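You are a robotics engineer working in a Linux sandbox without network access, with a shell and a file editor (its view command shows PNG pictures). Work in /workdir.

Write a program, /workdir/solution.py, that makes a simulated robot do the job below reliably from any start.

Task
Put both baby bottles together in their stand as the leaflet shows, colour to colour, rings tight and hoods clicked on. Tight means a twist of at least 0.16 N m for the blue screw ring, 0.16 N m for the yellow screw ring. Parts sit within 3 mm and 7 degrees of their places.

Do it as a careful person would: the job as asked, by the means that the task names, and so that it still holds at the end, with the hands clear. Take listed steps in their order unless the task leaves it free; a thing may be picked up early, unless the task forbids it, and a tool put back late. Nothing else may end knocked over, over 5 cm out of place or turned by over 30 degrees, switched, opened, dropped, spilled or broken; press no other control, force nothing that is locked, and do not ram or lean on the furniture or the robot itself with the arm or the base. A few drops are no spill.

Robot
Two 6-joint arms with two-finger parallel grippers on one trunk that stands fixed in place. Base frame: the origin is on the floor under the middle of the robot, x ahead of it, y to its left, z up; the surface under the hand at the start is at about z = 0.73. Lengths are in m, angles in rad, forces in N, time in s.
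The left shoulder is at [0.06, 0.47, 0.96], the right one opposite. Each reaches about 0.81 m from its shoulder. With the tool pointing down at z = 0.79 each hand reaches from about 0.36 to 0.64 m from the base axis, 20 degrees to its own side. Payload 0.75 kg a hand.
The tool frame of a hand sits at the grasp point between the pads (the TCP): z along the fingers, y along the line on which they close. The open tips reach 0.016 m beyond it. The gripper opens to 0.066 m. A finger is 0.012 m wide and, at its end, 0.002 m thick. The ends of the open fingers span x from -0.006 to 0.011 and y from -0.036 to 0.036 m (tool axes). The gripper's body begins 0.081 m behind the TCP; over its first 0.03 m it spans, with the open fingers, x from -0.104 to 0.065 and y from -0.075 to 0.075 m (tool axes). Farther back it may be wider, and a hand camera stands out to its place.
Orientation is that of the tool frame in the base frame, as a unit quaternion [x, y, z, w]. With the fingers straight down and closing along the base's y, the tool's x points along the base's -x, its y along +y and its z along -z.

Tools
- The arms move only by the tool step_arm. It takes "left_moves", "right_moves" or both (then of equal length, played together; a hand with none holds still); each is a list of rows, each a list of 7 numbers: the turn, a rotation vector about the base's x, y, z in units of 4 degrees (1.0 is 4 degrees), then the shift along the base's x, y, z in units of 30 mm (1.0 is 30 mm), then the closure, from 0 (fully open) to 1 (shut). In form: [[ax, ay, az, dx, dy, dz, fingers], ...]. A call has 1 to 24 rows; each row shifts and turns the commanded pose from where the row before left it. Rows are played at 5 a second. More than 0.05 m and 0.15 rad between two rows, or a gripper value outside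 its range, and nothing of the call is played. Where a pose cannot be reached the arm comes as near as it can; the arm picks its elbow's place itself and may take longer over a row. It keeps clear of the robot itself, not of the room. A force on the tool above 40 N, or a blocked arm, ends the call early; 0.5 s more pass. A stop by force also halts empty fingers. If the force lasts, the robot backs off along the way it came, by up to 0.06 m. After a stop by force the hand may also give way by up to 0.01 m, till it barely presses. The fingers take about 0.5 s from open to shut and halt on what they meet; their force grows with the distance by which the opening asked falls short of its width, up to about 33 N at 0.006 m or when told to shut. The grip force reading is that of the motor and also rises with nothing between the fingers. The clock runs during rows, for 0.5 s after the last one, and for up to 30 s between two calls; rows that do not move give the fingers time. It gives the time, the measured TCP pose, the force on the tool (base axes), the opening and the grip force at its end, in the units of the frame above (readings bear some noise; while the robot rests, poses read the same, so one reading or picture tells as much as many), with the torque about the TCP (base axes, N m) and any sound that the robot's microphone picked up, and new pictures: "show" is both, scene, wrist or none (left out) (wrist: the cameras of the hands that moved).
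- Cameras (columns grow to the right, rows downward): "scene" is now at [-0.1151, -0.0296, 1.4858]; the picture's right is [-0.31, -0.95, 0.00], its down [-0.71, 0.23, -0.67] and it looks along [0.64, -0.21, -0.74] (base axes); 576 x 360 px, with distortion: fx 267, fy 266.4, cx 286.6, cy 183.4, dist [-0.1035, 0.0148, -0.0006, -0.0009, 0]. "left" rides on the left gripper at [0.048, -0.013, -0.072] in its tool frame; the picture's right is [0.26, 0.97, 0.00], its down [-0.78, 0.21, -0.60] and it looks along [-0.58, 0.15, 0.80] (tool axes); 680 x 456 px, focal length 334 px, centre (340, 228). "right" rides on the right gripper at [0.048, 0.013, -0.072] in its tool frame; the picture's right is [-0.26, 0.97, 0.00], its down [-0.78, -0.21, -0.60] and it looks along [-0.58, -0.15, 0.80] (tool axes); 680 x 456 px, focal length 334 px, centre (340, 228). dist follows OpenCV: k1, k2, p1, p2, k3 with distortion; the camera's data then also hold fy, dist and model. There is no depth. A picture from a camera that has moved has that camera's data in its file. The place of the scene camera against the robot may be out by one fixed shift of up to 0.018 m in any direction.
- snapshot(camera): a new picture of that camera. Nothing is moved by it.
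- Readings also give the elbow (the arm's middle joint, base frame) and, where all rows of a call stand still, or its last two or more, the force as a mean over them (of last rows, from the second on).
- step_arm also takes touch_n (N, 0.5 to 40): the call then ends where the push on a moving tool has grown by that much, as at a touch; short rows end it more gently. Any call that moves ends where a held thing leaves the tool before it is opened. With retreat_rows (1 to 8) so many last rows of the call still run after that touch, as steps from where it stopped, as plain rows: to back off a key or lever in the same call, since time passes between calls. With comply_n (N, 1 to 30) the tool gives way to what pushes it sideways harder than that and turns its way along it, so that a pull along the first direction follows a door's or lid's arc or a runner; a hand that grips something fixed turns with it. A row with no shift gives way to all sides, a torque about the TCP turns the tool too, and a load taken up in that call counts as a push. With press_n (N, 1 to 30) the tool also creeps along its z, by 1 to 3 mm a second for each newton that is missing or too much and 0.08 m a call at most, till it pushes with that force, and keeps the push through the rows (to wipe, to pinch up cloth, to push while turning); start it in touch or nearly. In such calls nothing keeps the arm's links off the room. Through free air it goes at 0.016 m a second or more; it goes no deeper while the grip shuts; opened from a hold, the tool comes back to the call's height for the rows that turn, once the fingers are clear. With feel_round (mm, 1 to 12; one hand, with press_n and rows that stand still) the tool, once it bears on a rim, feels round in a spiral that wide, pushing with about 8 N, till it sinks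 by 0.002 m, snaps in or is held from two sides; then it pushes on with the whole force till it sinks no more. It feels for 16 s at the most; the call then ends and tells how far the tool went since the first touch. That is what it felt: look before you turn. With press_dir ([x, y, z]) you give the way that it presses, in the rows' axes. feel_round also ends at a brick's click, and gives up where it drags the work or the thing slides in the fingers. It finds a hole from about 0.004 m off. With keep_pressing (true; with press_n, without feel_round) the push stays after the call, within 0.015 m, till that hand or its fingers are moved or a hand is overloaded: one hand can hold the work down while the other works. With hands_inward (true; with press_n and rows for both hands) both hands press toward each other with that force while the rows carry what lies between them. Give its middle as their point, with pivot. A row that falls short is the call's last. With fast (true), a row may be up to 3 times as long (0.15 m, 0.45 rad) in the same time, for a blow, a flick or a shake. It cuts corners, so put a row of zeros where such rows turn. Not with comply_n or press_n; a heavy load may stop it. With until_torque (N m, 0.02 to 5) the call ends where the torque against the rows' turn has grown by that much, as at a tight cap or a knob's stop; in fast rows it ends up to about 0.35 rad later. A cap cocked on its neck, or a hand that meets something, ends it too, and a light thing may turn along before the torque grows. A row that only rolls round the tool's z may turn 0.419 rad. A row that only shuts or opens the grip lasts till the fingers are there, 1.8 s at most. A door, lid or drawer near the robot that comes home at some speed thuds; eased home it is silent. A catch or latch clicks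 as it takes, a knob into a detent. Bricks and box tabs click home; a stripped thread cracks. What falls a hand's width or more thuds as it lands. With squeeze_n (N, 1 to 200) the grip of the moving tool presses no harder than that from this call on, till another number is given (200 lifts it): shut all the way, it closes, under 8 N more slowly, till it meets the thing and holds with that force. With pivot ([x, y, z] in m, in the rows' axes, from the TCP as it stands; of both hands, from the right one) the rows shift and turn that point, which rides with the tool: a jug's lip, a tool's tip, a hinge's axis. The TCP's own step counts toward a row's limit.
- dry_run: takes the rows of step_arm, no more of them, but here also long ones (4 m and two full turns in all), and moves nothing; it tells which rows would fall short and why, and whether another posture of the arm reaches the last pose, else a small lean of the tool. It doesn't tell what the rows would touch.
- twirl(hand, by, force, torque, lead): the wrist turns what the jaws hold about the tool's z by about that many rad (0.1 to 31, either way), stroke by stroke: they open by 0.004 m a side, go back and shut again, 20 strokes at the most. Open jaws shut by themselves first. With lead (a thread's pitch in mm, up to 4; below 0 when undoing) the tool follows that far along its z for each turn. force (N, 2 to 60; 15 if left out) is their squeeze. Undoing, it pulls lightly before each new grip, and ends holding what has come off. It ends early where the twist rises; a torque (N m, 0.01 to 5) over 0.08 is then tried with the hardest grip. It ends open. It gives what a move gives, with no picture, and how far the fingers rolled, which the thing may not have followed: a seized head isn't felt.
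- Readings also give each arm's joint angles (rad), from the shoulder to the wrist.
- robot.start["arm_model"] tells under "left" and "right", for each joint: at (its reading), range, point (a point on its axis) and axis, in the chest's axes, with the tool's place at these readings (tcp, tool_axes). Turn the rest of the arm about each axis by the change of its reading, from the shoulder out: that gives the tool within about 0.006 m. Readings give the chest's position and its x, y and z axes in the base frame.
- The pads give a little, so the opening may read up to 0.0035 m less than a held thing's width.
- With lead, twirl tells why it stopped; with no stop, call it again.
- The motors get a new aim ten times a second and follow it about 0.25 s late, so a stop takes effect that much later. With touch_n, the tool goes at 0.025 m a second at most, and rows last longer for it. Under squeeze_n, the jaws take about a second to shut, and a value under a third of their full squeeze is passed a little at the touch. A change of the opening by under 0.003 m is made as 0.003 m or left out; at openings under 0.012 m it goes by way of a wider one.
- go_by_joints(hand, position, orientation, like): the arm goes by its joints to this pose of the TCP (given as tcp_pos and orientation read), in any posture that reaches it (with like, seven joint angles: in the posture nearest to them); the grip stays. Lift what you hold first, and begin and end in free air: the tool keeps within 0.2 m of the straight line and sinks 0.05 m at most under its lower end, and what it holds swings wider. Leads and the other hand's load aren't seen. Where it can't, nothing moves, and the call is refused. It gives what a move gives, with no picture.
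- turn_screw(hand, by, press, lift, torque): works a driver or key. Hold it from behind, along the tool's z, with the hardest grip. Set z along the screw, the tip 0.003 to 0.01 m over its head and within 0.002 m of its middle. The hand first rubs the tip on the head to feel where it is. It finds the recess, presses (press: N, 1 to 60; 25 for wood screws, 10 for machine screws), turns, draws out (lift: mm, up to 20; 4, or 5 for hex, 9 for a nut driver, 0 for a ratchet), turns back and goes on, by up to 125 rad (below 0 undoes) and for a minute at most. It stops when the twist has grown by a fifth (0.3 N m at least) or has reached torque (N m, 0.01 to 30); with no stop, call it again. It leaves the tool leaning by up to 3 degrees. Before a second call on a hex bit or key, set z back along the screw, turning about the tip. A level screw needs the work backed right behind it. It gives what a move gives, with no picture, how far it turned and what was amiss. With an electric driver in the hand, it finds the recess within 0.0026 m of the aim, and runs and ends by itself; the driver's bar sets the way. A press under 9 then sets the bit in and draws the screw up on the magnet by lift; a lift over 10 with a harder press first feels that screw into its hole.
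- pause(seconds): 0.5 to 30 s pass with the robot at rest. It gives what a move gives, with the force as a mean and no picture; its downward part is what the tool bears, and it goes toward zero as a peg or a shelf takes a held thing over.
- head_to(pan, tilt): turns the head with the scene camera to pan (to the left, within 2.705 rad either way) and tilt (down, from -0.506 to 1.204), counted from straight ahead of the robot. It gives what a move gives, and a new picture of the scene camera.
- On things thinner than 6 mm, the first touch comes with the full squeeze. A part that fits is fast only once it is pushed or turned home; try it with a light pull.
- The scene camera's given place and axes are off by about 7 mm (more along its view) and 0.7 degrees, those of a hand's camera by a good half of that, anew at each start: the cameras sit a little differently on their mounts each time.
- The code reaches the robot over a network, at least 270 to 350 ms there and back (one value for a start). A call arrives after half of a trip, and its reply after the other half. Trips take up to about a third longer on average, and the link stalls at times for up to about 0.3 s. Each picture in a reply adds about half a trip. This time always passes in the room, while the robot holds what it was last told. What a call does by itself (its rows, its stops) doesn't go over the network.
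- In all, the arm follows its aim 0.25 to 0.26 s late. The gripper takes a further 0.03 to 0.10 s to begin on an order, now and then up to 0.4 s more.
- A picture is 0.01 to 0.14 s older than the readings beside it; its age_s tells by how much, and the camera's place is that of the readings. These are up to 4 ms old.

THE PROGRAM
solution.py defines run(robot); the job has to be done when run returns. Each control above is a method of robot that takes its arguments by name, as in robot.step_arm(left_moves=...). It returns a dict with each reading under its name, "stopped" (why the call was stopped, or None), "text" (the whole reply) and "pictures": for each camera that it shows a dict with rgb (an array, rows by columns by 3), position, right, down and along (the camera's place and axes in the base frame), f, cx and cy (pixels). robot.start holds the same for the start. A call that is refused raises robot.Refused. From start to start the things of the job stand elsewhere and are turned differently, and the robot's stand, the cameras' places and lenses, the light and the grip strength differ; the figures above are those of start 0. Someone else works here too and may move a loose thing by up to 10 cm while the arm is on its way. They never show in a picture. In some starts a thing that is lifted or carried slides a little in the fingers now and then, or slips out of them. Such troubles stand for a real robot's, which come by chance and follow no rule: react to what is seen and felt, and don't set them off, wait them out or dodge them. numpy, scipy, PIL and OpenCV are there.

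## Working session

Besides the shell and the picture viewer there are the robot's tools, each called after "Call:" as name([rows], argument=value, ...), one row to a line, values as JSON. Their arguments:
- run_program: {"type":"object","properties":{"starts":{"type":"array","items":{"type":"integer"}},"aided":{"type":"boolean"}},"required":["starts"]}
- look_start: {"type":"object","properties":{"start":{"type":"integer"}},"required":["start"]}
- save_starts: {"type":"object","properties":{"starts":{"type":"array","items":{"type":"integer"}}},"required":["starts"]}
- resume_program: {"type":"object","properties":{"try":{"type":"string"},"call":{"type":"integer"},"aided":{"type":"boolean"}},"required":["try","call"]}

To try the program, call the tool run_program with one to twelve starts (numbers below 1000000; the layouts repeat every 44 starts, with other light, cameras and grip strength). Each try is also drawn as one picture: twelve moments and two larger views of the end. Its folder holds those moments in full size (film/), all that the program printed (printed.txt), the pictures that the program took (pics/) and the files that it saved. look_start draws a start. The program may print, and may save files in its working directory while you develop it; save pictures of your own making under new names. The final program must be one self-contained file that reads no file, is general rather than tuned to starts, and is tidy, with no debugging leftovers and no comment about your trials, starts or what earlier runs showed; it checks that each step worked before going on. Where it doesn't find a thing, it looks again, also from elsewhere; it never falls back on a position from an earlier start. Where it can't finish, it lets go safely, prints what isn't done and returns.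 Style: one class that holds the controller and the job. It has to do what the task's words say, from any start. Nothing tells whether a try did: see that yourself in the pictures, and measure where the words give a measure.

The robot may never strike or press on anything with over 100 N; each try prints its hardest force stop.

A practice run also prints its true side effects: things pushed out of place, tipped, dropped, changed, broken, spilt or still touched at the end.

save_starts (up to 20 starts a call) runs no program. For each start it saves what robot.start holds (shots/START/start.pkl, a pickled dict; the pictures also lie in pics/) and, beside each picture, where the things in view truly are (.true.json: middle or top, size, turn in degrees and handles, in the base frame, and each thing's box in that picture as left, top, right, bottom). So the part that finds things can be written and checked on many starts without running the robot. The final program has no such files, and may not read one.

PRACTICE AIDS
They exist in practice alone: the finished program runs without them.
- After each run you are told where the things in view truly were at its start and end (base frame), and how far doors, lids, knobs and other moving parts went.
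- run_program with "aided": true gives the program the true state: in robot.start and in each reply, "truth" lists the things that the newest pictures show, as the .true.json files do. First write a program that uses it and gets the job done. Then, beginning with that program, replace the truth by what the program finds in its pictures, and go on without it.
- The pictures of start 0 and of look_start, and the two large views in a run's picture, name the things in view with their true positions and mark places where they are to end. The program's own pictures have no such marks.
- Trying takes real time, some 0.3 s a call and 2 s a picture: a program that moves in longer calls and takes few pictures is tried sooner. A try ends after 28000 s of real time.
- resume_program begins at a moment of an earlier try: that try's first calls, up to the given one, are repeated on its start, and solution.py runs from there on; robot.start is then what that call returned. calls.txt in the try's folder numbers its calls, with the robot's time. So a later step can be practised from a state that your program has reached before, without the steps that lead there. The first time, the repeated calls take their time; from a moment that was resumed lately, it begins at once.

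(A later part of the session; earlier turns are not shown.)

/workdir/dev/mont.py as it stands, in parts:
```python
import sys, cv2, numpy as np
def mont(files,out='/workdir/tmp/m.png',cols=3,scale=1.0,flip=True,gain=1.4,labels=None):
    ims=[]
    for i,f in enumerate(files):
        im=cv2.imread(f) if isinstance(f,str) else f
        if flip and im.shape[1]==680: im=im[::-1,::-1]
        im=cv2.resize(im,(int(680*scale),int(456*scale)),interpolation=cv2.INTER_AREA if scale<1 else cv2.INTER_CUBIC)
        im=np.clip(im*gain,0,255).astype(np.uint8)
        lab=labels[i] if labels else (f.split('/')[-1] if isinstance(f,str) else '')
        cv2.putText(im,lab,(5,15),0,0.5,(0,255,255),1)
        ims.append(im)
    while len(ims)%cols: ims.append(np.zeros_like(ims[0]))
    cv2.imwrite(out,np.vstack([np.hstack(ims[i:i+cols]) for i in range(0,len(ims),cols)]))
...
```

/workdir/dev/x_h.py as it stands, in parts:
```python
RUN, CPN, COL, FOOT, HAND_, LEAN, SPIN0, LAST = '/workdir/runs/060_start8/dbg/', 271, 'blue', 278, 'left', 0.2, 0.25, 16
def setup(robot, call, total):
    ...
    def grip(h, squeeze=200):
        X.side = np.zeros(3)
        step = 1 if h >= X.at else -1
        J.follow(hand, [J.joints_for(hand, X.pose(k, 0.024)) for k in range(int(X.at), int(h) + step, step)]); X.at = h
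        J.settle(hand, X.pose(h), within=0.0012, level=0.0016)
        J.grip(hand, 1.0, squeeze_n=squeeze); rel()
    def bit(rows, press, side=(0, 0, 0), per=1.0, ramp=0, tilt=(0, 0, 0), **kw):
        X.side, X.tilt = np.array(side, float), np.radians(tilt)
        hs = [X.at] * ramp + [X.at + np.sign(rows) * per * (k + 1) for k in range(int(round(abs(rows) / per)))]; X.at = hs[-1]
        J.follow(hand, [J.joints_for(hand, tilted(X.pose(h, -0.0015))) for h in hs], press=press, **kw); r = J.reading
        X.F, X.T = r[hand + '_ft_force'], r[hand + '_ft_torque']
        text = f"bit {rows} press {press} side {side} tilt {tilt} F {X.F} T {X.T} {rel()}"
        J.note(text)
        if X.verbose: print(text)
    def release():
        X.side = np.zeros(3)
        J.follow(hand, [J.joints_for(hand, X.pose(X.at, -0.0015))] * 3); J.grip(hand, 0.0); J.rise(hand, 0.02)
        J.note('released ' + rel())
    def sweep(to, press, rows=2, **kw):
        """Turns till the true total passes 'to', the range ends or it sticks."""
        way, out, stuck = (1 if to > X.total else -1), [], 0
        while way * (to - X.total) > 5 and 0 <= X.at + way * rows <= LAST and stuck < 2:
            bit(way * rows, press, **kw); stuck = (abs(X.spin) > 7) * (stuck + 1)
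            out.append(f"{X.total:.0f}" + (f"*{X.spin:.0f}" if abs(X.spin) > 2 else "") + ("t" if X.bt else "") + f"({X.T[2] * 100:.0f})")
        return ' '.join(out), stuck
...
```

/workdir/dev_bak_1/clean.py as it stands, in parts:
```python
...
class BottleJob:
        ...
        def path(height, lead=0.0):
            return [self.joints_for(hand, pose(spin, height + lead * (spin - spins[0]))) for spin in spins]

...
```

```bash
cd /workdir; sed -n 1,200p dev/p1.py
```

```text
"""Puts two baby bottles together in their stand: bottles, teats, screw rings, hoods.

The hand cameras calibrate the arms against the parts. Every part is then fitted to the pictures
as a solid of revolution: before it is gripped, while it is held, and after it is let go.
"""
from types import SimpleNamespace

import cv2
import numpy as np
from scipy.spatial.transform import Rotation

UP = np.array([0.0, 0.0, 1.0])
TABLE_Z, BOARD_Z = 0.73, 0.74
LEAFLET = 0.23  # How far behind the board's middle the leaflet may stand.
WORK_AREA = np.array([[0.16, -0.66], [0.70, 0.45]])

SHOULDER = {"left": np.array([0.06, 0.47, 0.96]), "right": np.array([0.06, -0.47, 0.96])}
PARK = {"left": np.array([0.30, 0.44, 1.05]), "right": np.array([0.30, -0.47, 1.05])}
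HEAD_POSES = ((-0.1, 0.85), (0.1, 0.95), (-0.3, 0.95))
UPPER_ARM, FOREARM, HAND, UPPER_ARM_BEND = 0.30594, 0.30, 0.1997, 0.1974
REACH, OPENING = 0.593, 0.066
FINGERTIP, TIP_WIDTH = np.array([0.0037, 0.0, 0.016]), 0.01  # The middle of the fingers' ends, in the tool frame.
CHEST_X, CHEST_Z = 0.252, 1.02
JOINT_RANGE = np.array([[-2.2, -0.3, 0.1, -1.9, 0.3, -2.85], [2.2, 1.2, 2.6, 1.9, 2.1, 2.85]])
SAG, RUN_UP = np.array([0, 0.013, 0.004, 0, 0, 0]), np.array([0, 0.04, 0.02, 0, 0, 0])
STIFFNESS = np.array([120.0, 230.0, 200.0, 25.0, 40.0, 15.0])
# Joint offsets, the camera's shift and turn on its mount, the shift of the arm's base.
CALIBRATION_SPREAD = np.array([.012, .008, .008, .04, .04, .05] + [.004] * 3 + [.007] * 3 + [.007, .004, .002])

COLOURS = ("blue", "yellow", "tan", "green", "white", "dark")
DARK = COLOURS.index("dark")
SILHOUETTE, HOLE, CREASE = range(3)
SOCKET_AT = {"blue": np.array([0, 0.055, 0.008]), "yellow": np.array([0, -0.055, 0.008])}

# Where the fingers take a part. Heights count from its foot: low is where the fingertips end, and the fingers cross
# the axis a depth behind their tips. A hold with bother serves only to get a part out of an awkward place.
HOLDS = {name: SimpleNamespace(low=low, depth=depth, width=width, squeeze=squeeze, bother=bother)
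         for name, low, depth, width, squeeze, bother in (
             ("body", 0.058, 0.012, 0.054, 20, 0), ("dome", 0.0135, 0.006, 0.0316, 6, 0), ("nipple", 0.036, 0.006, 0.0128, 6, 0.5),
             ("flange", 0.004, 0.006, 0.0428, 6, 0.5), ("rim", 0.003, 0.006, 0.054, 33, 0), ("collar", 0.017, 0.006, 0.0472, 200, 0.5),
             ("skirt", 0.008, 0.010, 0.0531, 10, 0), ("crown", 0.02, 0.006, 0.0525, 10, 0.5), ("top", 0.048, 0.0, 0.0, 200, 0))}

# In the leaflet's order. Seat is the height over the bottle's foot at which the part is let go; it is lined up for the
# last time at gap over that, and is clear of everything under it at clear. Aims tell, try by try, how many mm it is held
# away from the shoulder and to the left of that. Sway is how far a picture may turn it in the fingers, slack how far it
# may slide in them, and rests are the tilts at which it can lie.
PARTS = {
    "bottle": SimpleNamespace(holds=["body"], seat=0.0, gap=0.036, clear=0.045, within=0.0012,
                              aims=[(0, 0), (0, 0)], sway=0.08, slack=0.018, rests=(1.57, np.pi)),
    "teat": SimpleNamespace(holds=["dome", "nipple", "flange"], seat=0.1058, gap=0.011, clear=0.035, within=0.0007,
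                            aims=[(-0.5, 0), (-1, 0), (0.3, 0)], sway=0.08, slack=0.006, rests=(0.96, 1.97)),
    "ring": SimpleNamespace(holds=["rim", "collar"], seat=0.107, gap=0.013, clear=0.056, within=0.0006,
                            aims=[(-1, 0.5), (-1.7, 0.5), (-0.3, 0), (-1.5, -0.3), (-1, 1.2)], sway=0.08, slack=0.004, rests=(1.57, np.pi)),
    "hood": SimpleNamespace(holds=["skirt", "crown"], seat=0.1148, gap=0.012, clear=0.050, within=0.0007,
                            aims=[(0, 0)], sway=0.004, slack=0.012, rests=(1.57, np.pi)),
}
ORDER = [(kind, colour) for kind in PARTS for colour in SOCKET_AT]
SOFT = ("teat", "hood")
RING_HOME, PITCH, TWIST = 0.1005, 0.003, 0.16
# A ring's turn counts in degrees from where its thread takes. The push on it keeps the bottle from turning along, but
# makes the thread prone to jam, so it is light where the ring comes down on the teat and grows with the twist.
ROW_TURN, FEEL_FROM, FLANGE_FROM, SEAT_FROM = 7.7, 600, 700, 840
PUSH_BY_TURN, MOST_FORCE = ((660, 690, 790, 860, 920), (22, 15, 15, 25, 31)), 35
LEANS, SPINS, RELAY_EFFORT = np.arange(-13, 14) * 0.2, np.arange(24) * np.pi / 12, 0.5


# Geometry

def unit(v):
    return v / np.maximum(np.linalg.norm(v, axis=-1, keepdims=True), 1e-12)


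def sigmoid(x):
    return 1 / (1 + np.exp(-np.clip(x, -30, 30)))


def turn(vector):
    return cv2.Rodrigues(np.asarray(vector, float))[0]


def turn_of(matrix):
    return Rotation.from_matrix(matrix).as_rotvec()


def about_y(a):
    c, s = np.cos(a), np.sin(a)
    return np.array([[c, 0, s], [0, 1, 0], [-s, 0, c]])


def about_z(a):
    c, s = np.cos(a), np.sin(a)
    return np.array([[c, -s, 0], [s, c, 0], [0, 0, 1]])


def turn_between(a, b):
    axis = np.cross(a, b)
    if np.linalg.norm(axis) < 1e-9:
        return np.eye(3) if a @ b > 0 else about_y(np.pi)
    return turn(unit(axis) * np.arctan2(np.linalg.norm(axis), a @ b))


def tilt_of(axes):
    return np.arccos(np.clip(axes[2, 2], -1, 1))


def compose(a, b):
    """The pose b, given in the frame a, in the frame that a is given in. A pose is a point and axes."""
    return a[0] + a[1] @ b[0], a[1] @ b[1]


def invert(pose):
    return -pose[0] @ pose[1], pose[1].T


def raised(pose, height):
    return pose[0] + height * UP, pose[1]


def spun(pose, angle):
    return pose[0], pose[1] @ about_z(angle)


def ring_height(turned):
    """How high a ring's foot is over its bottle's after so many degrees."""
    return np.clip(PARTS["ring"].seat - PITCH * turned / 360, RING_HOME, PARTS["ring"].seat)


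def bearing(hand, p):
    return np.arctan2(p[1] - SHOULDER[hand][1], p[0] - SHOULDER[hand][0])


# The arm

def tool_axes(heading, lean):
    """Fingers down, closing across the heading, their tips leaning along it."""
    return about_z(heading) @ about_y(np.pi - lean)


def grasp_of(hold, lean):
    """The tool's pose in the frame of a part that it grips."""
    depth = max(hold.depth, 0.009 * np.sin(lean) ** 4)
    crossing = hold.low + TIP_WIDTH / 2 * abs(np.sin(lean)) + depth * max(np.cos(lean), 0)
    axes = tool_axes(0, lean)
    return crossing * UP + depth * axes[:, 2] - axes @ FINGERTIP, axes


def forward(hand, q):
    waist = about_z(q[0])
    forearm = waist @ about_y(q[1] + q[2])
    axes = forearm @ about_z(q[3]) @ about_y(q[4]) @ about_z(q[5])
    elbow = SHOULDER[hand] + UPPER_ARM * waist @ about_y(q[1] + UPPER_ARM_BEND)[:, 2]
    return elbow + FOREARM * forearm[:, 2] + HAND * axes[:, 2], axes


def inverse(hand, p, axes, reach=UPPER_ARM + FOREARM - 1e-4):
    wrist = p - HAND * axes[:, 2] - SHOULDER[hand]
    d = np.clip(np.linalg.norm(wrist), 0.05, reach)
    waist = np.arctan2(wrist[1], wrist[0])
    slope = np.arctan2(np.hypot(wrist[0], wrist[1]), wrist[2])
    upper = slope - np.arccos((UPPER_ARM ** 2 + d * d - FOREARM ** 2) / (2 * UPPER_ARM * d))
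    fore = slope + np.arccos((FOREARM ** 2 + d * d - UPPER_ARM ** 2) / (2 * FOREARM * d))
    rest = (about_z(waist) @ about_y(fore)).T @ axes
    roll, pitch = np.arctan2(rest[1, 2], rest[0, 2]), np.arccos(np.clip(rest[2, 2], -1, 1))
    rest = (about_z(roll) @ about_y(pitch)).T @ rest
    shoulder = upper - UPPER_ARM_BEND
    return np.array([waist, shoulder, fore - shoulder, roll, pitch, np.arctan2(rest[1, 0], rest[0, 0])])


def jacobian(hand, q):
    p, axes = forward(hand, q)
    moved = [forward(hand, q + d) for d in np.eye(6) * 1e-5]
    return np.column_stack([np.r_[a - p, turn_of(b @ axes.T)] for a, b in moved]) / 1e-5


def camera_mount(hand):
    side = 1 if hand == "right" else -1
    right, along = unit(np.array([-0.256 * side, 0.9666, 0])), unit(np.array([-0.5767, -0.153 * side, 0.8027]))
    down = unit(np.cross(along, right))
    return np.array([0.0485, 0.013 * side, -0.0724]), np.column_stack([np.cross(down, along), down, along])


def gripper_points():
    """Points that span the open gripper, in its tool frame."""
    fingers = [FINGERTIP + (edge * (TIP_WIDTH / 2 + 0.21 * s), side * (OPENING / 2 + thick), -s)
               for s in np.arange(0, 0.09, 0.011) for side in (-1, 1) for edge in (-1, 1) for thick in (0, 0.003 + 0.38 * s)]
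    boxes = [((-0.035, -0.075, -0.12), (0.035, 0.075, -0.081)), ((-0.104, -0.045, -0.13), (0.04, 0.045, -0.081)),
             ((0.035, -0.035, -0.12), (0.07, 0.035, -0.068)), ((-0.05, -0.04, -0.22), (0.04, 0.04, -0.13))]
    grids = [np.meshgrid(*(np.linspace(a, b, 2 + int((b - a) / 0.03)) for a, b in zip(*box))) for box in boxes]
    return np.vstack([fingers] + [np.reshape(grid, (3, -1)).T for grid in grids])


GRIPPER = gripper_points()


# The things

def lathe(points, creases=()):
    """A solid of revolution from its section in mm, listed outward along the foot and then upward."""
    rz = np.array(points, float) / 1000
    sides = np.diff(rz, axis=0)
```

```bash
cd /workdir; sed -n 1,260p dev/p2.py
```

```text
class BottleJob:
    """The controller and the job. A step that fails raises RuntimeError; the job then looks again and retries."""

    def __init__(self, robot):
        self.robot, self.reading = robot, robot.start
        self.arms = {hand: SimpleNamespace(calibration=np.zeros(15), aim=forward(hand, self.joints(hand) - SAG),
                                           closure=0.0, load=None, grasp=None, hold=None, taken_at=0.0, origin=None)
                     for hand in SHOULDER}
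        self.rng = np.random.default_rng(0)
        self.head, self.scene_error = HEAD_POSES[0], np.zeros(6)
        self.board, self.stand = make_thing("board", "green"), make_thing("stand", "white")
        self.loose = [make_thing(kind, "tan" if kind == "teat" else colour) for kind, colour in ORDER]
        self.things = []
        self.stacks = {}
        self.threads = {colour: SimpleNamespace(turned=0.0, way=1, stalls=0, jams=0, back_to=0.0, seat_from=SEAT_FROM,
                                                running=[], twist=0.0) for colour in SOCKET_AT}
        self.sounds = ""

    # Kinematics

    def joints(self, hand):
        axes = Rotation.from_quat(self.reading[hand + "_orientation"]).as_matrix()
        return inverse(hand, np.array(self.reading[hand + "_tcp_pos"]), axes)

    def tool(self, hand, q=None, calibration=None):
        """The true pose of the tool at these joint readings."""
        c = self.arms[hand].calibration if calibration is None else calibration
        p, axes = forward(hand, (self.joints(hand) if q is None else q) + c[:6])
        return p + c[12:], axes

    def camera(self, hand, q, calibration=None):
        c = self.arms[hand].calibration if calibration is None else calibration
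        offset, mount = camera_mount(hand)
        return compose(self.tool(hand, q, c), (offset + c[6:9], turn(c[9:12]) @ mount))

    def joints_for(self, hand, pose):
        c = self.arms[hand].calibration
        return inverse(hand, pose[0] - c[12:], pose[1], REACH + 0.006) - c[:6]

    def line(self, hand, pose, step=0.03, start=None):
        """Joint waypoints along a straight line of the tool."""
        p, axes = start or self.tool(hand)
        shift, rotation = pose[0] - p, turn_of(pose[1] @ axes.T)
        count = int(max(1, np.ceil(np.linalg.norm(shift) / step), np.ceil(np.linalg.norm(rotation) / 0.1)))
        return [self.joints_for(hand, (p + shift * t, turn(rotation * t) @ axes)) for t in np.arange(1, count + 1) / count]

    @staticmethod
    def sweep(hand, start, end):
        """Joint waypoints along a straight line of the joints."""
        poses = [forward(hand, start + (end - start) * t) for t in np.linspace(0, 1, 9)]
        need = max(max(np.linalg.norm(b[0] - a[0]) / 0.028, np.linalg.norm(turn_of(b[1] @ a[1].T)) / 0.11)
                   for a, b in zip(poses, poses[1:]))
        count = int(np.ceil(8 * need)) or 1
        return [start + (end - start) * (i + 1) / count for i in range(count)]

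    # Room to move

    def ground(self, points):
        on_board = (abs((points - self.board.p) @ self.board.R)[..., :2] < self.board.shape.half).all(-1)
        return np.where(on_board, BOARD_Z, TABLE_Z)

    def others(self, *ignored):
        return [thing for thing in self.things if not any(thing is other for other in (self.board, *ignored))]

    def room(self, pose, obstacles, extra=()):
        """The least distance of the open gripper, and of extra points on it, from the table, the leaflet and the obstacles."""
        local = np.vstack([GRIPPER, *extra])
        points = local @ pose[1].T + pose[0]
        over = points[:, 2] - self.ground(points)
        over += np.where(local[:, 2] > -0.01, np.minimum(4 * over, 0.012), 0)
        before_leaflet = self.board.p[0] + LEAFLET + 0.6 * (points[:, 2] - TABLE_Z) - points[:, 0]
        near = [thing for thing in obstacles if np.linalg.norm(thing.p - pose[0]) < 0.35]
        return min(over.min(), before_leaflet.min() + 0.01, *(distance_to(thing, points) for thing in near))

    def load_points(self, hand):
        arm = self.arms[hand]
        return [arm.load.shape.hull @ arm.grasp[1] + invert(arm.grasp)[0]] if arm.load else []

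    def strain(self, hand, pose):
        """How awkward a pose is for the arm; infinite where it can't take it."""
        reach = np.linalg.norm(pose[0] - self.arms[hand].calibration[12:] - HAND * pose[1][:, 2] - SHOULDER[hand])
        body = pose[0] - 0.14 * pose[1][:, 2]
        before_chest = body[0] - CHEST_X + max(0, body[2] - CHEST_Z) * 5
        if reach > REACH or before_chest < 0:
            return np.inf
        q = self.joints_for(hand, pose)
        if (q < JOINT_RANGE[0]).any() or (q > JOINT_RANGE[1]).any():
            return np.inf
        return 8 * max(0, reach - 0.56, 0.02 - before_chest) + 0.6 * max(0, 0.6 - q[4]) + 0.1 * abs(q[3]) + 0.1 * abs(q[5])

    def effort(self, hand, pose, rise, obstacles, limit=3.0):
        """The cost of coming down to a pose from that far above it; infinite beyond the limit."""
        cost = (np.pi - tilt_of(pose[1])) ** 2
        for height in (0, rise):
            cost += self.strain(hand, raised(pose, height)) / 2 if cost < limit else np.inf
        if cost < limit:
            room = min(self.room(raised(pose, height), obstacles) for height in (0, 0.025))
            cost += 60 * max(0, 0.015 - room) if room > 0.004 else np.inf
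        return cost if cost < limit else np.inf

    # Motion

    def command_for(self, hand, q, press=0.0):
        """The pose to ask for so that the soft joints rest at q and press down with that force."""
        give = jacobian(hand, q)[2] * press / STIFFNESS if press else 0
        return forward(hand, q - SAG - give)

    def follow(self, hand, path, rest=0, press=0.0, **options):
        """Plays joint waypoints, then that many rows at rest."""
        arm, rows = self.arms[hand], []
        for q, force in zip(path, np.broadcast_to(press, len(path))):
            (p, axes), arm.aim = arm.aim, self.command_for(hand, q, force)
            row = np.r_[turn_of(arm.aim[1] @ axes.T), arm.aim[0] - p]
            count = 1 + int(max(np.linalg.norm(row[:3]) / 0.145, np.linalg.norm(row[3:]) / 0.048))
            rows += [[*(row / count / np.repeat([np.radians(4), 0.03], 3)).tolist(), arm.closure]] * count
        rows += [[0.0] * 6 + [arm.closure]] * rest
        for first in range(0, len(rows), 24):
            self.reading = self.robot.step_arm(**{hand + "_moves": rows[first:first + 24]}, **options)
            self.log(hand)  #D
            self.sounds += " ".join(line for line in self.reading["text"].splitlines() if line.startswith("heard"))
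            if self.reading["stopped"] or "out of reach" in self.reading["text"]:
                arm.aim = forward(hand, self.joints(hand))
                raise RuntimeError(f"the {hand} arm stopped short: {self.reading['stopped'] or 'out of reach'}")

    def grip(self, hand, closure, **options):
        self.arms[hand].closure = closure
        self.follow(hand, [], rest=1, **options)
        return self.reading[hand + "_gripper_width"]

    def trim(self, hand, pose, point=np.zeros(3), gain=1.0):
        """Takes the tool's miss of a pose as an error of the command; gives the miss at a point of the tool."""
        arm, (p, axes), (now, now_axes) = self.arms[hand], pose, self.tool(hand)
        miss = p + axes @ point - now - now_axes @ point
        rotation = turn_of(axes @ now_axes.T)
        rotation *= gain * (np.linalg.norm(rotation) > 0.012)
        arm.aim = arm.aim[0] - gain * miss + np.cross(rotation, axes @ point), turn(-rotation) @ arm.aim[1]
        return miss

    def settle(self, hand, pose, point=np.zeros(3), within=0.001, level=0.003):
        """Comes down to a pose, always the same way for the joints' friction, till a point of the tool is in place."""
        arm = self.arms[hand]
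        p, axes = self.tool(hand, self.joints_for(hand, pose) - RUN_UP)
        back = p - pose[0] + HAND * (pose[1] - axes)[:, 2]
        start = pose[0] + 0.025 * back / back[2] + 0.01 * unit(np.cross(UP, pose[0] - SHOULDER[hand])), pose[1]
        corner = pose[0] + 0.014 * back / back[2], pose[1]
        for attempt in range(5):
            path = self.line(hand, start, 0.015)
            self.follow(hand, path + path[-1:] + self.line(hand, corner, 0.004, start) + self.line(hand, pose, 0.0025, corner), 1)
            miss = self.trim(hand, pose, point, 0)
            askew = np.linalg.norm(turn_of(pose[1] @ self.tool(hand)[1].T))
            self.note(f"      settle {attempt} miss {np.round(miss * 1000, 1)} {askew:.3f}")  #D
            if np.linalg.norm(miss[:2]) < within and abs(miss[2]) < level and askew < 0.02:
                arm.aim = arm.aim[0] - miss[2] * UP, arm.aim[1]
                return
            self.trim(hand, pose, point, 0.7 if attempt else 1.0)
        if np.linalg.norm(miss) > 0.006:
            raise RuntimeError(f"the {hand} hand doesn't come to its place")

    def travel(self, hand, goal):
        """Goes to a pose in free air, no higher than the things on the way ask for."""
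        start, extra, obstacles = self.tool(hand), self.load_points(hand), self.others(self.arms[hand].load)
        wanted = min(0.022, self.room(goal, obstacles, extra) - 0.003)
        for lift in np.arange(0, 0.3, 0.02):
            first = raised(start, lift)
            last = raised(goal, max(0, first[0][2] - goal[0][2]) if lift else 0)
            across = self.sweep(hand, self.joints_for(hand, first), self.joints_for(hand, last))
            if all(self.room(pose, obstacles, extra) > wanted for pose in [first] + [self.tool(hand, q) for q in across]):
                break
        else:
            raise RuntimeError(f"the {hand} hand finds no free way")
        rise = self.line(hand, first, 0.015, start) if lift else []
        descent = self.line(hand, goal, 0.02, last) if last[0][2] > goal[0][2] else []
        self.follow(hand, rise + rise[-1:] + across + across[-1:] * 2 + descent, rest=1)
        if np.linalg.norm(self.tool(hand)[0] - goal[0]) > 0.04:
            raise RuntimeError(f"the {hand} hand was held up on its way")

    def park(self, hand):
        if np.linalg.norm(self.tool(hand)[0] - PARK[hand]) > 0.04:
            self.travel(hand, (PARK[hand], tool_axes(0, 0)))

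    def make_way_for(self, hand):
        self.park("left" if hand == "right" else "right")

    # Seeing

    def scene_view(self):
        self.reading = self.robot.head_to(pan=self.head[0], tilt=self.head[1])
        picture = self.reading["pictures"]["scene"]
        rgb = np.asarray(picture["rgb"])
        view = SimpleNamespace(hand=None, f=2 * picture["f"], centre=np.array(rgb.shape[1::-1]) - 0.5, error=self.scene_error)
        lens = np.array([[picture["f"], 0, picture["cx"] - 0.5], [0, picture.get("fy", picture["f"]), picture["cy"] - 0.5], [0, 0, 1]])
        straight = np.array([[view.f, 0, view.centre[0]], [0, view.f, view.centre[1]], [0, 0, 1]])
        lookup = cv2.initUndistortRectifyMap(lens, np.array(picture.get("dist", np.zeros(5)), float), None, straight,
                                             (2 * rgb.shape[1], 2 * rgb.shape[0]), cv2.CV_32FC1)
        view.given = np.array(picture["position"]), self.camera_axes(picture)
        return self.develop(view, cv2.remap(rgb, *lookup, cv2.INTER_CUBIC))

    def hand_view(self, hand):
        self.follow(hand, [], rest=1, show="wrist")
        picture = self.reading["pictures"][hand]
        view = SimpleNamespace(hand=hand, f=picture["f"], centre=np.array([picture["cx"], picture["cy"]]) - 0.5, error=np.zeros(6))
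        view.q = inverse(hand, np.array(self.reading[hand + "_tcp_pos"]), self.camera_axes(picture) @ camera_mount(hand)[1].T)
        return self.develop(view, np.asarray(picture["rgb"]))

    @staticmethod
    def camera_axes(picture):
        return Rotation.from_matrix(np.column_stack([picture["right"], picture["down"], picture["along"]])).as_matrix()

    def develop(self, view, rgb):
        self.keep(view, rgb)  #D
        view.image = (cv2.GaussianBlur(rgb.astype(np.float32), (0, 0), 0.7) * 100).astype(np.uint16)
        view.maps, view.held = colour_maps(rgb), []
        self.aim_view(view)
        return view

    def aim_view(self, view):
        p, axes = self.camera(view.hand, view.q) if view.hand else view.given
        view.p, view.R = p + view.error[:3], turn(view.error[3:]) @ axes

    def look_around(self, hand, points):
        """A picture of each point that the hand can get a view of, each from another side."""
        self.make_way_for(hand)
        views = []
        for point in points:
            for _ in range(200):
                heading = bearing(hand, point) + self.rng.uniform(-0.7, 0.7)
                axes = tool_axes(heading, self.rng.uniform(-0.1, 0.55)) @ about_z(self.rng.choice([-1.4, -0.7, 0, 0, 0.7, 1.4]))
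                sight = axes @ [self.rng.uniform(-0.5, -0.25), self.rng.uniform(-0.2, 0.2), 1]
                offset = axes @ camera_mount(hand)[0]
                height = max(0.92, point[2] + 0.1) + self.rng.uniform(0, 0.06)
                pose = point + sight * (height + offset[2] - point[2]) / sight[2] - offset, axes
                if self.strain(hand, pose) < 0.45 and self.room(pose, self.others()) > 0.035:
                    self.travel(hand, pose)
                    views.append(self.hand_view(hand))
                    break
        return views

    def look_beside(self, hand, pose):
        """Two pictures of what lies under a pose, past the fingers and their load."""
        across = unit(pose[1][:, 1] * [1, 1, 0])
        backward = np.cross(UP, across) * (0.015 + 0.1 * pose[1][2, 0])
        obstacles, views = self.others(self.arms[hand].load), []
        for side in (1, -1, 0.5, -0.5, 0):
            choices = [(pose[0] + 0.065 * side * across + share * backward + lift * UP, pose[1])
                       for share in (1, 0, -1) for lift in np.arange(0, 0.1, 0.015)]
            free = [p for p in choices if self.strain(hand, p) < np.inf and self.room(p, obstacles, self.load_points(hand)) > 0.018]
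            if free and len(views) < 2:
                self.travel(hand, free[0])
                views.append(self.inspect(hand) if self.arms[hand].load else self.hand_view(hand))
        return views or [self.hand_view(hand)]

    def adjust(self, matches, things, calibrate=False):
        """One Gauss-Newton step on the things' poses and, if asked, on the arms' calibration and each view's own error."""
        matches = [match for match in matches if match is not None and len(match.points)]
        views = list({id(match.view): match.view for match in matches}.values()) if calibrate else []
        column, spreads, misses = {}, [], []

        def add(key, spread, miss):
            column[key] = slice(len(spreads), len(spreads) + len(spread))
            spreads.extend(spread)
```

```bash
cd /workdir; cat dev/x_h.py; echo ------; cat dev/r_j2.py; echo -----; cat dev/build.py
```

```text
RUN, CPN, COL, FOOT, HAND_, LEAN, SPIN0, LAST = '/workdir/runs/060_start8/dbg/', 271, 'blue', 278, 'left', 0.2, 0.25, 16
def setup(robot, call, total):
    J = BottleJob(robot); J.__dict__.update(pickle.load(open(RUN + f'cp_{CPN}.pkl', 'rb')))
    foot = pickle.load(open(RUN + f'{FOOT:04d}_stand.pkl', 'rb'))[1]['stacks'][COL].p
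    J.__dict__.update(pickle.load(open(RUN + f'{call:04d}_stand.pkl', 'rb'))[1]); J.calls = call
    hand, grasp = HAND_, grasp_of(HOLDS['collar'], LEAN)
    X = SimpleNamespace(J=J, hand=hand, at=0, total=total, rel=None, yaw=None, tilt=np.zeros(3), side=np.zeros(3), foot=foot, verbose=False)
    X.pose = lambda h, above=0.0: compose((X.foot + (ring_height(X.total) + above) * UP, about_z(SPIN0 - h * np.radians(ROW_TURN))), grasp)
    def tilted(pose):
        c = X.foot + 0.118 * UP; R = turn(X.tilt)
        return c + R @ (pose[0] - c), R @ pose[1]
    def command_for(hand, q, press=0.0):
        F = press * UP - X.side
        return forward(hand, q - SAG - jacobian(hand, q)[:3].T @ F / STIFFNESS)
    J.command_for = command_for
    def rel():
        J.truth = J.reading['truth']; a, b, s = _true(J, 'ring', COL, 0), _true(J, 'bottle', COL, 0), _true(J, 'stand', COL, 0)
        r = (a['yaw'] - b['yaw']) % 360
        if X.rel is not None: X.total += (X.rel - r + 180) % 360 - 180
        X.spin = 0 if X.yaw is None else (X.yaw - b['yaw'] + 180) % 360 - 180
        X.rel, X.yaw, X.bt, X.rt = r, b['yaw'], b['tilt'], a['tilt']
        return f"total {X.total:.0f} rel {X.rel:.0f} spin {X.spin:.0f} t{b['tilt']} ring {a['centre']} {a['foot_top_z'][0]} t{a['tilt']} bottle {b['centre'][:2]} stand {s and s['centre'][:2]}"
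    def grip(h, squeeze=200):
        X.side = np.zeros(3)
        step = 1 if h >= X.at else -1
        J.follow(hand, [J.joints_for(hand, X.pose(k, 0.024)) for k in range(int(X.at), int(h) + step, step)]); X.at = h
        J.settle(hand, X.pose(h), within=0.0012, level=0.0016)
        J.grip(hand, 1.0, squeeze_n=squeeze); rel()
    def bit(rows, press, side=(0, 0, 0), per=1.0, ramp=0, tilt=(0, 0, 0), **kw):
        X.side, X.tilt = np.array(side, float), np.radians(tilt)
        hs = [X.at] * ramp + [X.at + np.sign(rows) * per * (k + 1) for k in range(int(round(abs(rows) / per)))]; X.at = hs[-1]
        J.follow(hand, [J.joints_for(hand, tilted(X.pose(h, -0.0015))) for h in hs], press=press, **kw); r = J.reading
        X.F, X.T = r[hand + '_ft_force'], r[hand + '_ft_torque']
        text = f"bit {rows} press {press} side {side} tilt {tilt} F {X.F} T {X.T} {rel()}"
        J.note(text)
        if X.verbose: print(text)
    def release():
        X.side = np.zeros(3)
        J.follow(hand, [J.joints_for(hand, X.pose(X.at, -0.0015))] * 3); J.grip(hand, 0.0); J.rise(hand, 0.02)
        J.note('released ' + rel())
    def sweep(to, press, rows=2, **kw):
        """Turns till the true total passes 'to', the range ends or it sticks."""
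        way, out, stuck = (1 if to > X.total else -1), [], 0
        while way * (to - X.total) > 5 and 0 <= X.at + way * rows <= LAST and stuck < 2:
            bit(way * rows, press, **kw); stuck = (abs(X.spin) > 7) * (stuck + 1)
            out.append(f"{X.total:.0f}" + (f"*{X.spin:.0f}" if abs(X.spin) > 2 else "") + ("t" if X.bt else "") + f"({X.T[2] * 100:.0f})")
        return ' '.join(out), stuck
    X.grip, X.bit, X.release, X.sweep, X.look = grip, bit, release, sweep, rel
    return X
------
def run(robot):
    X = setup(robot, 323, 610)
    X.grip(0); X.bit(0, 17, ramp=2, show='wrist'); print(X.sweep(685, 17)); X.release()
    conds = [dict(press=11), dict(press=11), dict(press=24), dict(press=24), dict(press=5)]
    conds += [dict(press=17, tilt=t) for t in ((2, 0, 0), (-2, 0, 0), (0, 2, 0), (0, -2, 0))]
    conds += [dict(press=17, side=t) for t in ((4, 0, 0), (-4, 0, 0), (0, 4, 0), (0, -4, 0))]
    for cond in conds:
        X.grip(0); X.bit(0, ramp=2, **cond)
        a, stuck = X.sweep(830, **cond); print(cond, 'fwd', a)
        for k in range(4):
            if X.total < 695: break
            if k: X.release(); X.grip(LAST)
            X.bit(0, 20, ramp=2); print('    back', X.sweep(685, 24 if k else 20)[0])
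        X.release()
        if X.total > 705: print('locked'); break
-----
import sys, re, os
d='/workdir/dev/'
parts=[open(d+f).read() for f in ('p1.py','p2.py','p3.py') if os.path.exists(d+f)]
s=''.join(parts)
open(d+'job.py','w').write(s+'\n\n'+open(d+'dbg2.py').read())
clean=''.join(l for l in s.splitlines(True) if not l.rstrip().endswith('#D'))
open(d+'clean.py','w').write(clean)
if len(sys.argv)>1:
    if sys.argv[1]=='clean': open('/workdir/solution.py','w').write(clean)
    else: open('/workdir/solution.py','w').write(open(d+'job.py').read()+(open(d+sys.argv[1]).read() if sys.argv[1]!='debug' else ''))
```

```bash
cd /workdir; python3 - <<'E'
import sys
sys.path.insert(0,'/workdir/tmp'); from ed import *
sub(p2,"count = 1 + int(max(np.linalg.norm(row[:3]) / 0.145, np.linalg.norm(row[3:]) / 0.048))",
       "count = 1 + int(max(np.linalg.norm(row[:3]) / (0.44 if \"fast\" in options else 0.145), np.linalg.norm(row[3:]) / 0.048))")
E
cat > dev/r_j3.py <<'E'
def run(robot):
    import time
    t0 = time.time()
    X = setup(robot, 323, 610)
    X.grip(0); X.bit(0, 17, ramp=2, show='wrist'); print(X.sweep(685, 17)); X.release()
    def go(n, per, press=20, ramp=0):
        before = X.total
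        k = max(1, int(round(abs(n) / per)))
        X.bit(n, press, per=abs(n) / k, ramp=ramp, **(dict(fast=True) if per > 1.05 else {}))
        print(f"  t{time.time() - t0:.0f} per {per} n {n:.0f} {before:.0f}->{X.total:.0f} spin {X.spin:.0f} bt {X.bt} F {X.F} T {X.T[2]}", flush=True)
        return abs(X.spin) > 10
    def regrip(h):
        X.release(); X.grip(h); X.bit(0, 20, ramp=3)
    X.grip(0); X.bit(0, 20, ramp=3)
    i = 0
    while time.time() - t0 < 900:
        per = (3, 1, 3, 1)[i % 4]; i += 1
        if X.at > 1.5: regrip(0)
        print('pass', per)
        caught = go(min(LAST - X.at, (812 - X.total) / 7.7), per)
        if not caught:
            caught = go(-min(X.at, (X.total - 683) / 7.7), per)
        tries = 0
        while X.total > 698 and time.time() - t0 < 1000:
            tries += 1
            if X.at < 5: go(8 - X.at, 3)
            go(-min(X.at, max(6, (X.total - 683) / 7.7)), 3 if tries > 1 else 1, press=24)
            if tries % 8 == 0: regrip(LAST)
        if X.total < 670:
            regrip(0); go((683 - X.total) / 7.7, 1)
    X.release()
E
cat dev/x_h.py dev/r_j3.py > dev/r_tmp.py; python3 dev/build.py r_tmp.py; python3 -c "import ast;ast.parse(open('solution.py').read())"
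```

```text
(no output)
```

Call:
resume_program(try="060_start8", call=323, aided=true)

```text
start 8: the program ran to its end; ended at 1135 s after 150 calls; force stops 0; side effects: none; picture: runs/063_start8/film.png
truly, at the start (base frame, m): blue baby bottle middle [0.553, 0.121, 0.796], turned 149.0 degrees; bottle teat middle [0.555, -0.058, 0.764], turned -21.0 degrees; yellow baby bottle middle [0.416, -0.333, 0.786], turned 72.0 degrees; bottle teat middle [0.326, 0.002, 0.764], turned -15.0 degrees; blue screw ring middle [0.321, -0.073, 0.75], turned 151.0 degrees; blue bottle hood middle [0.448, 0.198, 0.764], turned -32.0 degrees; yellow screw ring middle [0.35, 0.212, 0.75], turned -63.0 degrees; yellow bottle hood middle [0.462, -0.202, 0.764], turned -86.0 degrees; bottle stand middle [0.45, -0.015, 0.759], turned -90.0 degrees; green draining board middle [0.42, -0.015, 0.735], turned -90.0 degrees
truly, at the end (base frame, m): blue baby bottle middle [0.448, 0.04, 0.804], turned -172.0 degrees; bottle teat middle [0.45, -0.07, 0.878], turned -22.0 degrees; yellow baby bottle middle [0.45, -0.07, 0.804], turned 109.0 degrees; bottle teat middle [0.448, 0.04, 0.878], turned 51.0 degrees; blue screw ring middle [0.448, 0.04, 0.859], turned 155.0 degrees; blue bottle hood middle [0.448, 0.198, 0.764], turned -32.0 degrees; yellow screw ring middle [0.35, 0.212, 0.75], turned -63.0 degrees; yellow bottle hood middle [0.462, -0.202, 0.764], turned -86.0 degrees; bottle stand middle [0.449, -0.015, 0.759], turned -90.0 degrees; green draining board middle [0.42, -0.015, 0.735], turned -90.0 degrees; bottle leaflet middle [0.732, 0.017, 0.863], turned -85.0 degrees
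82->781 spin 61 bt 0 F [5.9, -6.5, 26.4] T 0.28
  t640 per 3 n -8 781->781 spin -61 bt 0 F [-6.4, 9.6, 27.3] T -0.32
  t676 per 3 n -13 782->782 spin -98 bt 0 F [-5.4, 8.1, 27.0] T -0.31
  t681 per 3 n 5 782->782 spin 36 bt 0 F [3.8, -3.5, 27.6] T 0.32
  t689 per 3 n -8 782->781 spin -60 bt 0 F [-5.5, 9.6, 26.9] T -0.27
  t694 per 3 n 8 781->782 spin 60 bt 0 F [4.7, -4.4, 26.7] T 0.33
  t700 per 3 n -8 782->781 spin -60 bt 0 F [-7.3, 12.5, 27.4] T -0.24
  t706 per 3 n 8 781->782 spin 60 bt 0 F [5.2, -6.4, 26.6] T 0.35
  t712 per 3 n -8 782->782 spin -60 bt 0 F [-6.7, 11.9, 27.3] T -0.26
  t718 per 3 n 8 782->781 spin 60 bt 0 F [3.8, -5.4, 29.6] T 0.39
  t726 per 3 n -8 781->782 spin -60 bt 0 F [-6.6, 10.9, 27.8] T -0.28
  t732 per 3 n 8 782->782 spin 60 bt 0 F [5.7, -3.9, 27.9] T 0.34
  t739 per 3 n -8 782->782 spin -60 bt 0 F [-6.2, 10.7, 27.2] T -0.27
  t746 per 3 n 8 782->782 spin 60 bt 0 F [4.9, -5.0, 27.1] T 0.32
  t752 per 3 n -8 782->782 spin -60 bt 0 F [-6.8, 10.5, 27.0] T -0.3
  t760 per 3 n 8 782->782 spin 60 bt 0 F [5.0, -5.8, 27.2] T 0.31
  t769 per 3 n -8 782->782 spin -60 bt 0 F [-6.4, 10.6, 27.5] T -0.28
  t817 per 3 n -13 782->782 spin -99 bt 0 F [-5.9, 9.5, 26.7] T -0.31
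  t824 per 3 n 5 782->782 spin 36 bt 0 F [5.1, -6.9, 26.3] T 0.32
  t833 per 3 n -8 782->782 spin -60 bt 0 F [-6.6, 10.4, 26.2] T -0.25
  t842 per 3 n 8 782->782 spin 60 bt 0 F [5.8, -6.8, 27.3] T 0.32
  t851 per 3 n -8 782->781 spin -60 bt 0 F [-7.5, 10.3, 26.5] T -0.29
  t859 per 3 n 8 781->782 spin 60 bt 0 F [5.0, -6.9, 26.6] T 0.29
  t867 per 3 n -8 782->782 spin -61 bt 0 F [-6.1, 10.6, 26.2] T -0.24
  t875 per 3 n 8 782->781 spin 61 bt 0 F [5.0, -6.8, 27.4] T 0.33
  t885 per 3 n -8 781->782 spin -61 bt 0 F [-7.7, 11.7, 27.5] T -0.27
  t892 per 3 n 8 782->781 spin 61 bt 0 F [6.5, -7.0, 26.8] T 0.28
  t898 per 3 n -8 781->782 spin -61 bt 0 F [-7.2, 10.6, 27.3] T -0.25
  t906 per 3 n 8 782->782 spin 60 bt 0 F [5.2, -7.1, 28.7] T 0.32
  t917 per 3 n -8 782->781 spin -60 bt 0 F [-3.1, 7.2, 27.4] T -0.26
  t926 per 3 n 8 781->782 spin 60 bt 0 F [6.1, -5.6, 28.8] T 0.3
  t933 per 3 n -8 782->781 spin -60 bt 0 F [-6.3, 10.8, 26.2] T -0.34
  t984 per 3 n -13 782->782 spin -97 bt 0 F [-3.9, 8.4, 27.2] T -0.33
  t989 per 3 n 5 782->782 spin 36 bt 0 F [2.5, -3.7, 29.3] T 0.4
  t995 per 3 n -8 782->782 spin -60 bt 0 F [-7.2, 11.8, 27.6] T -0.27
  t1002 per 3 n 8 782->782 spin 60 bt 0 F [4.1, -5.2, 28.9] T 0.39
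  t1008 per 3 n -8 782->781 spin -59 bt 0 F [-5.4, 10.5, 27.9] T -0.35
```

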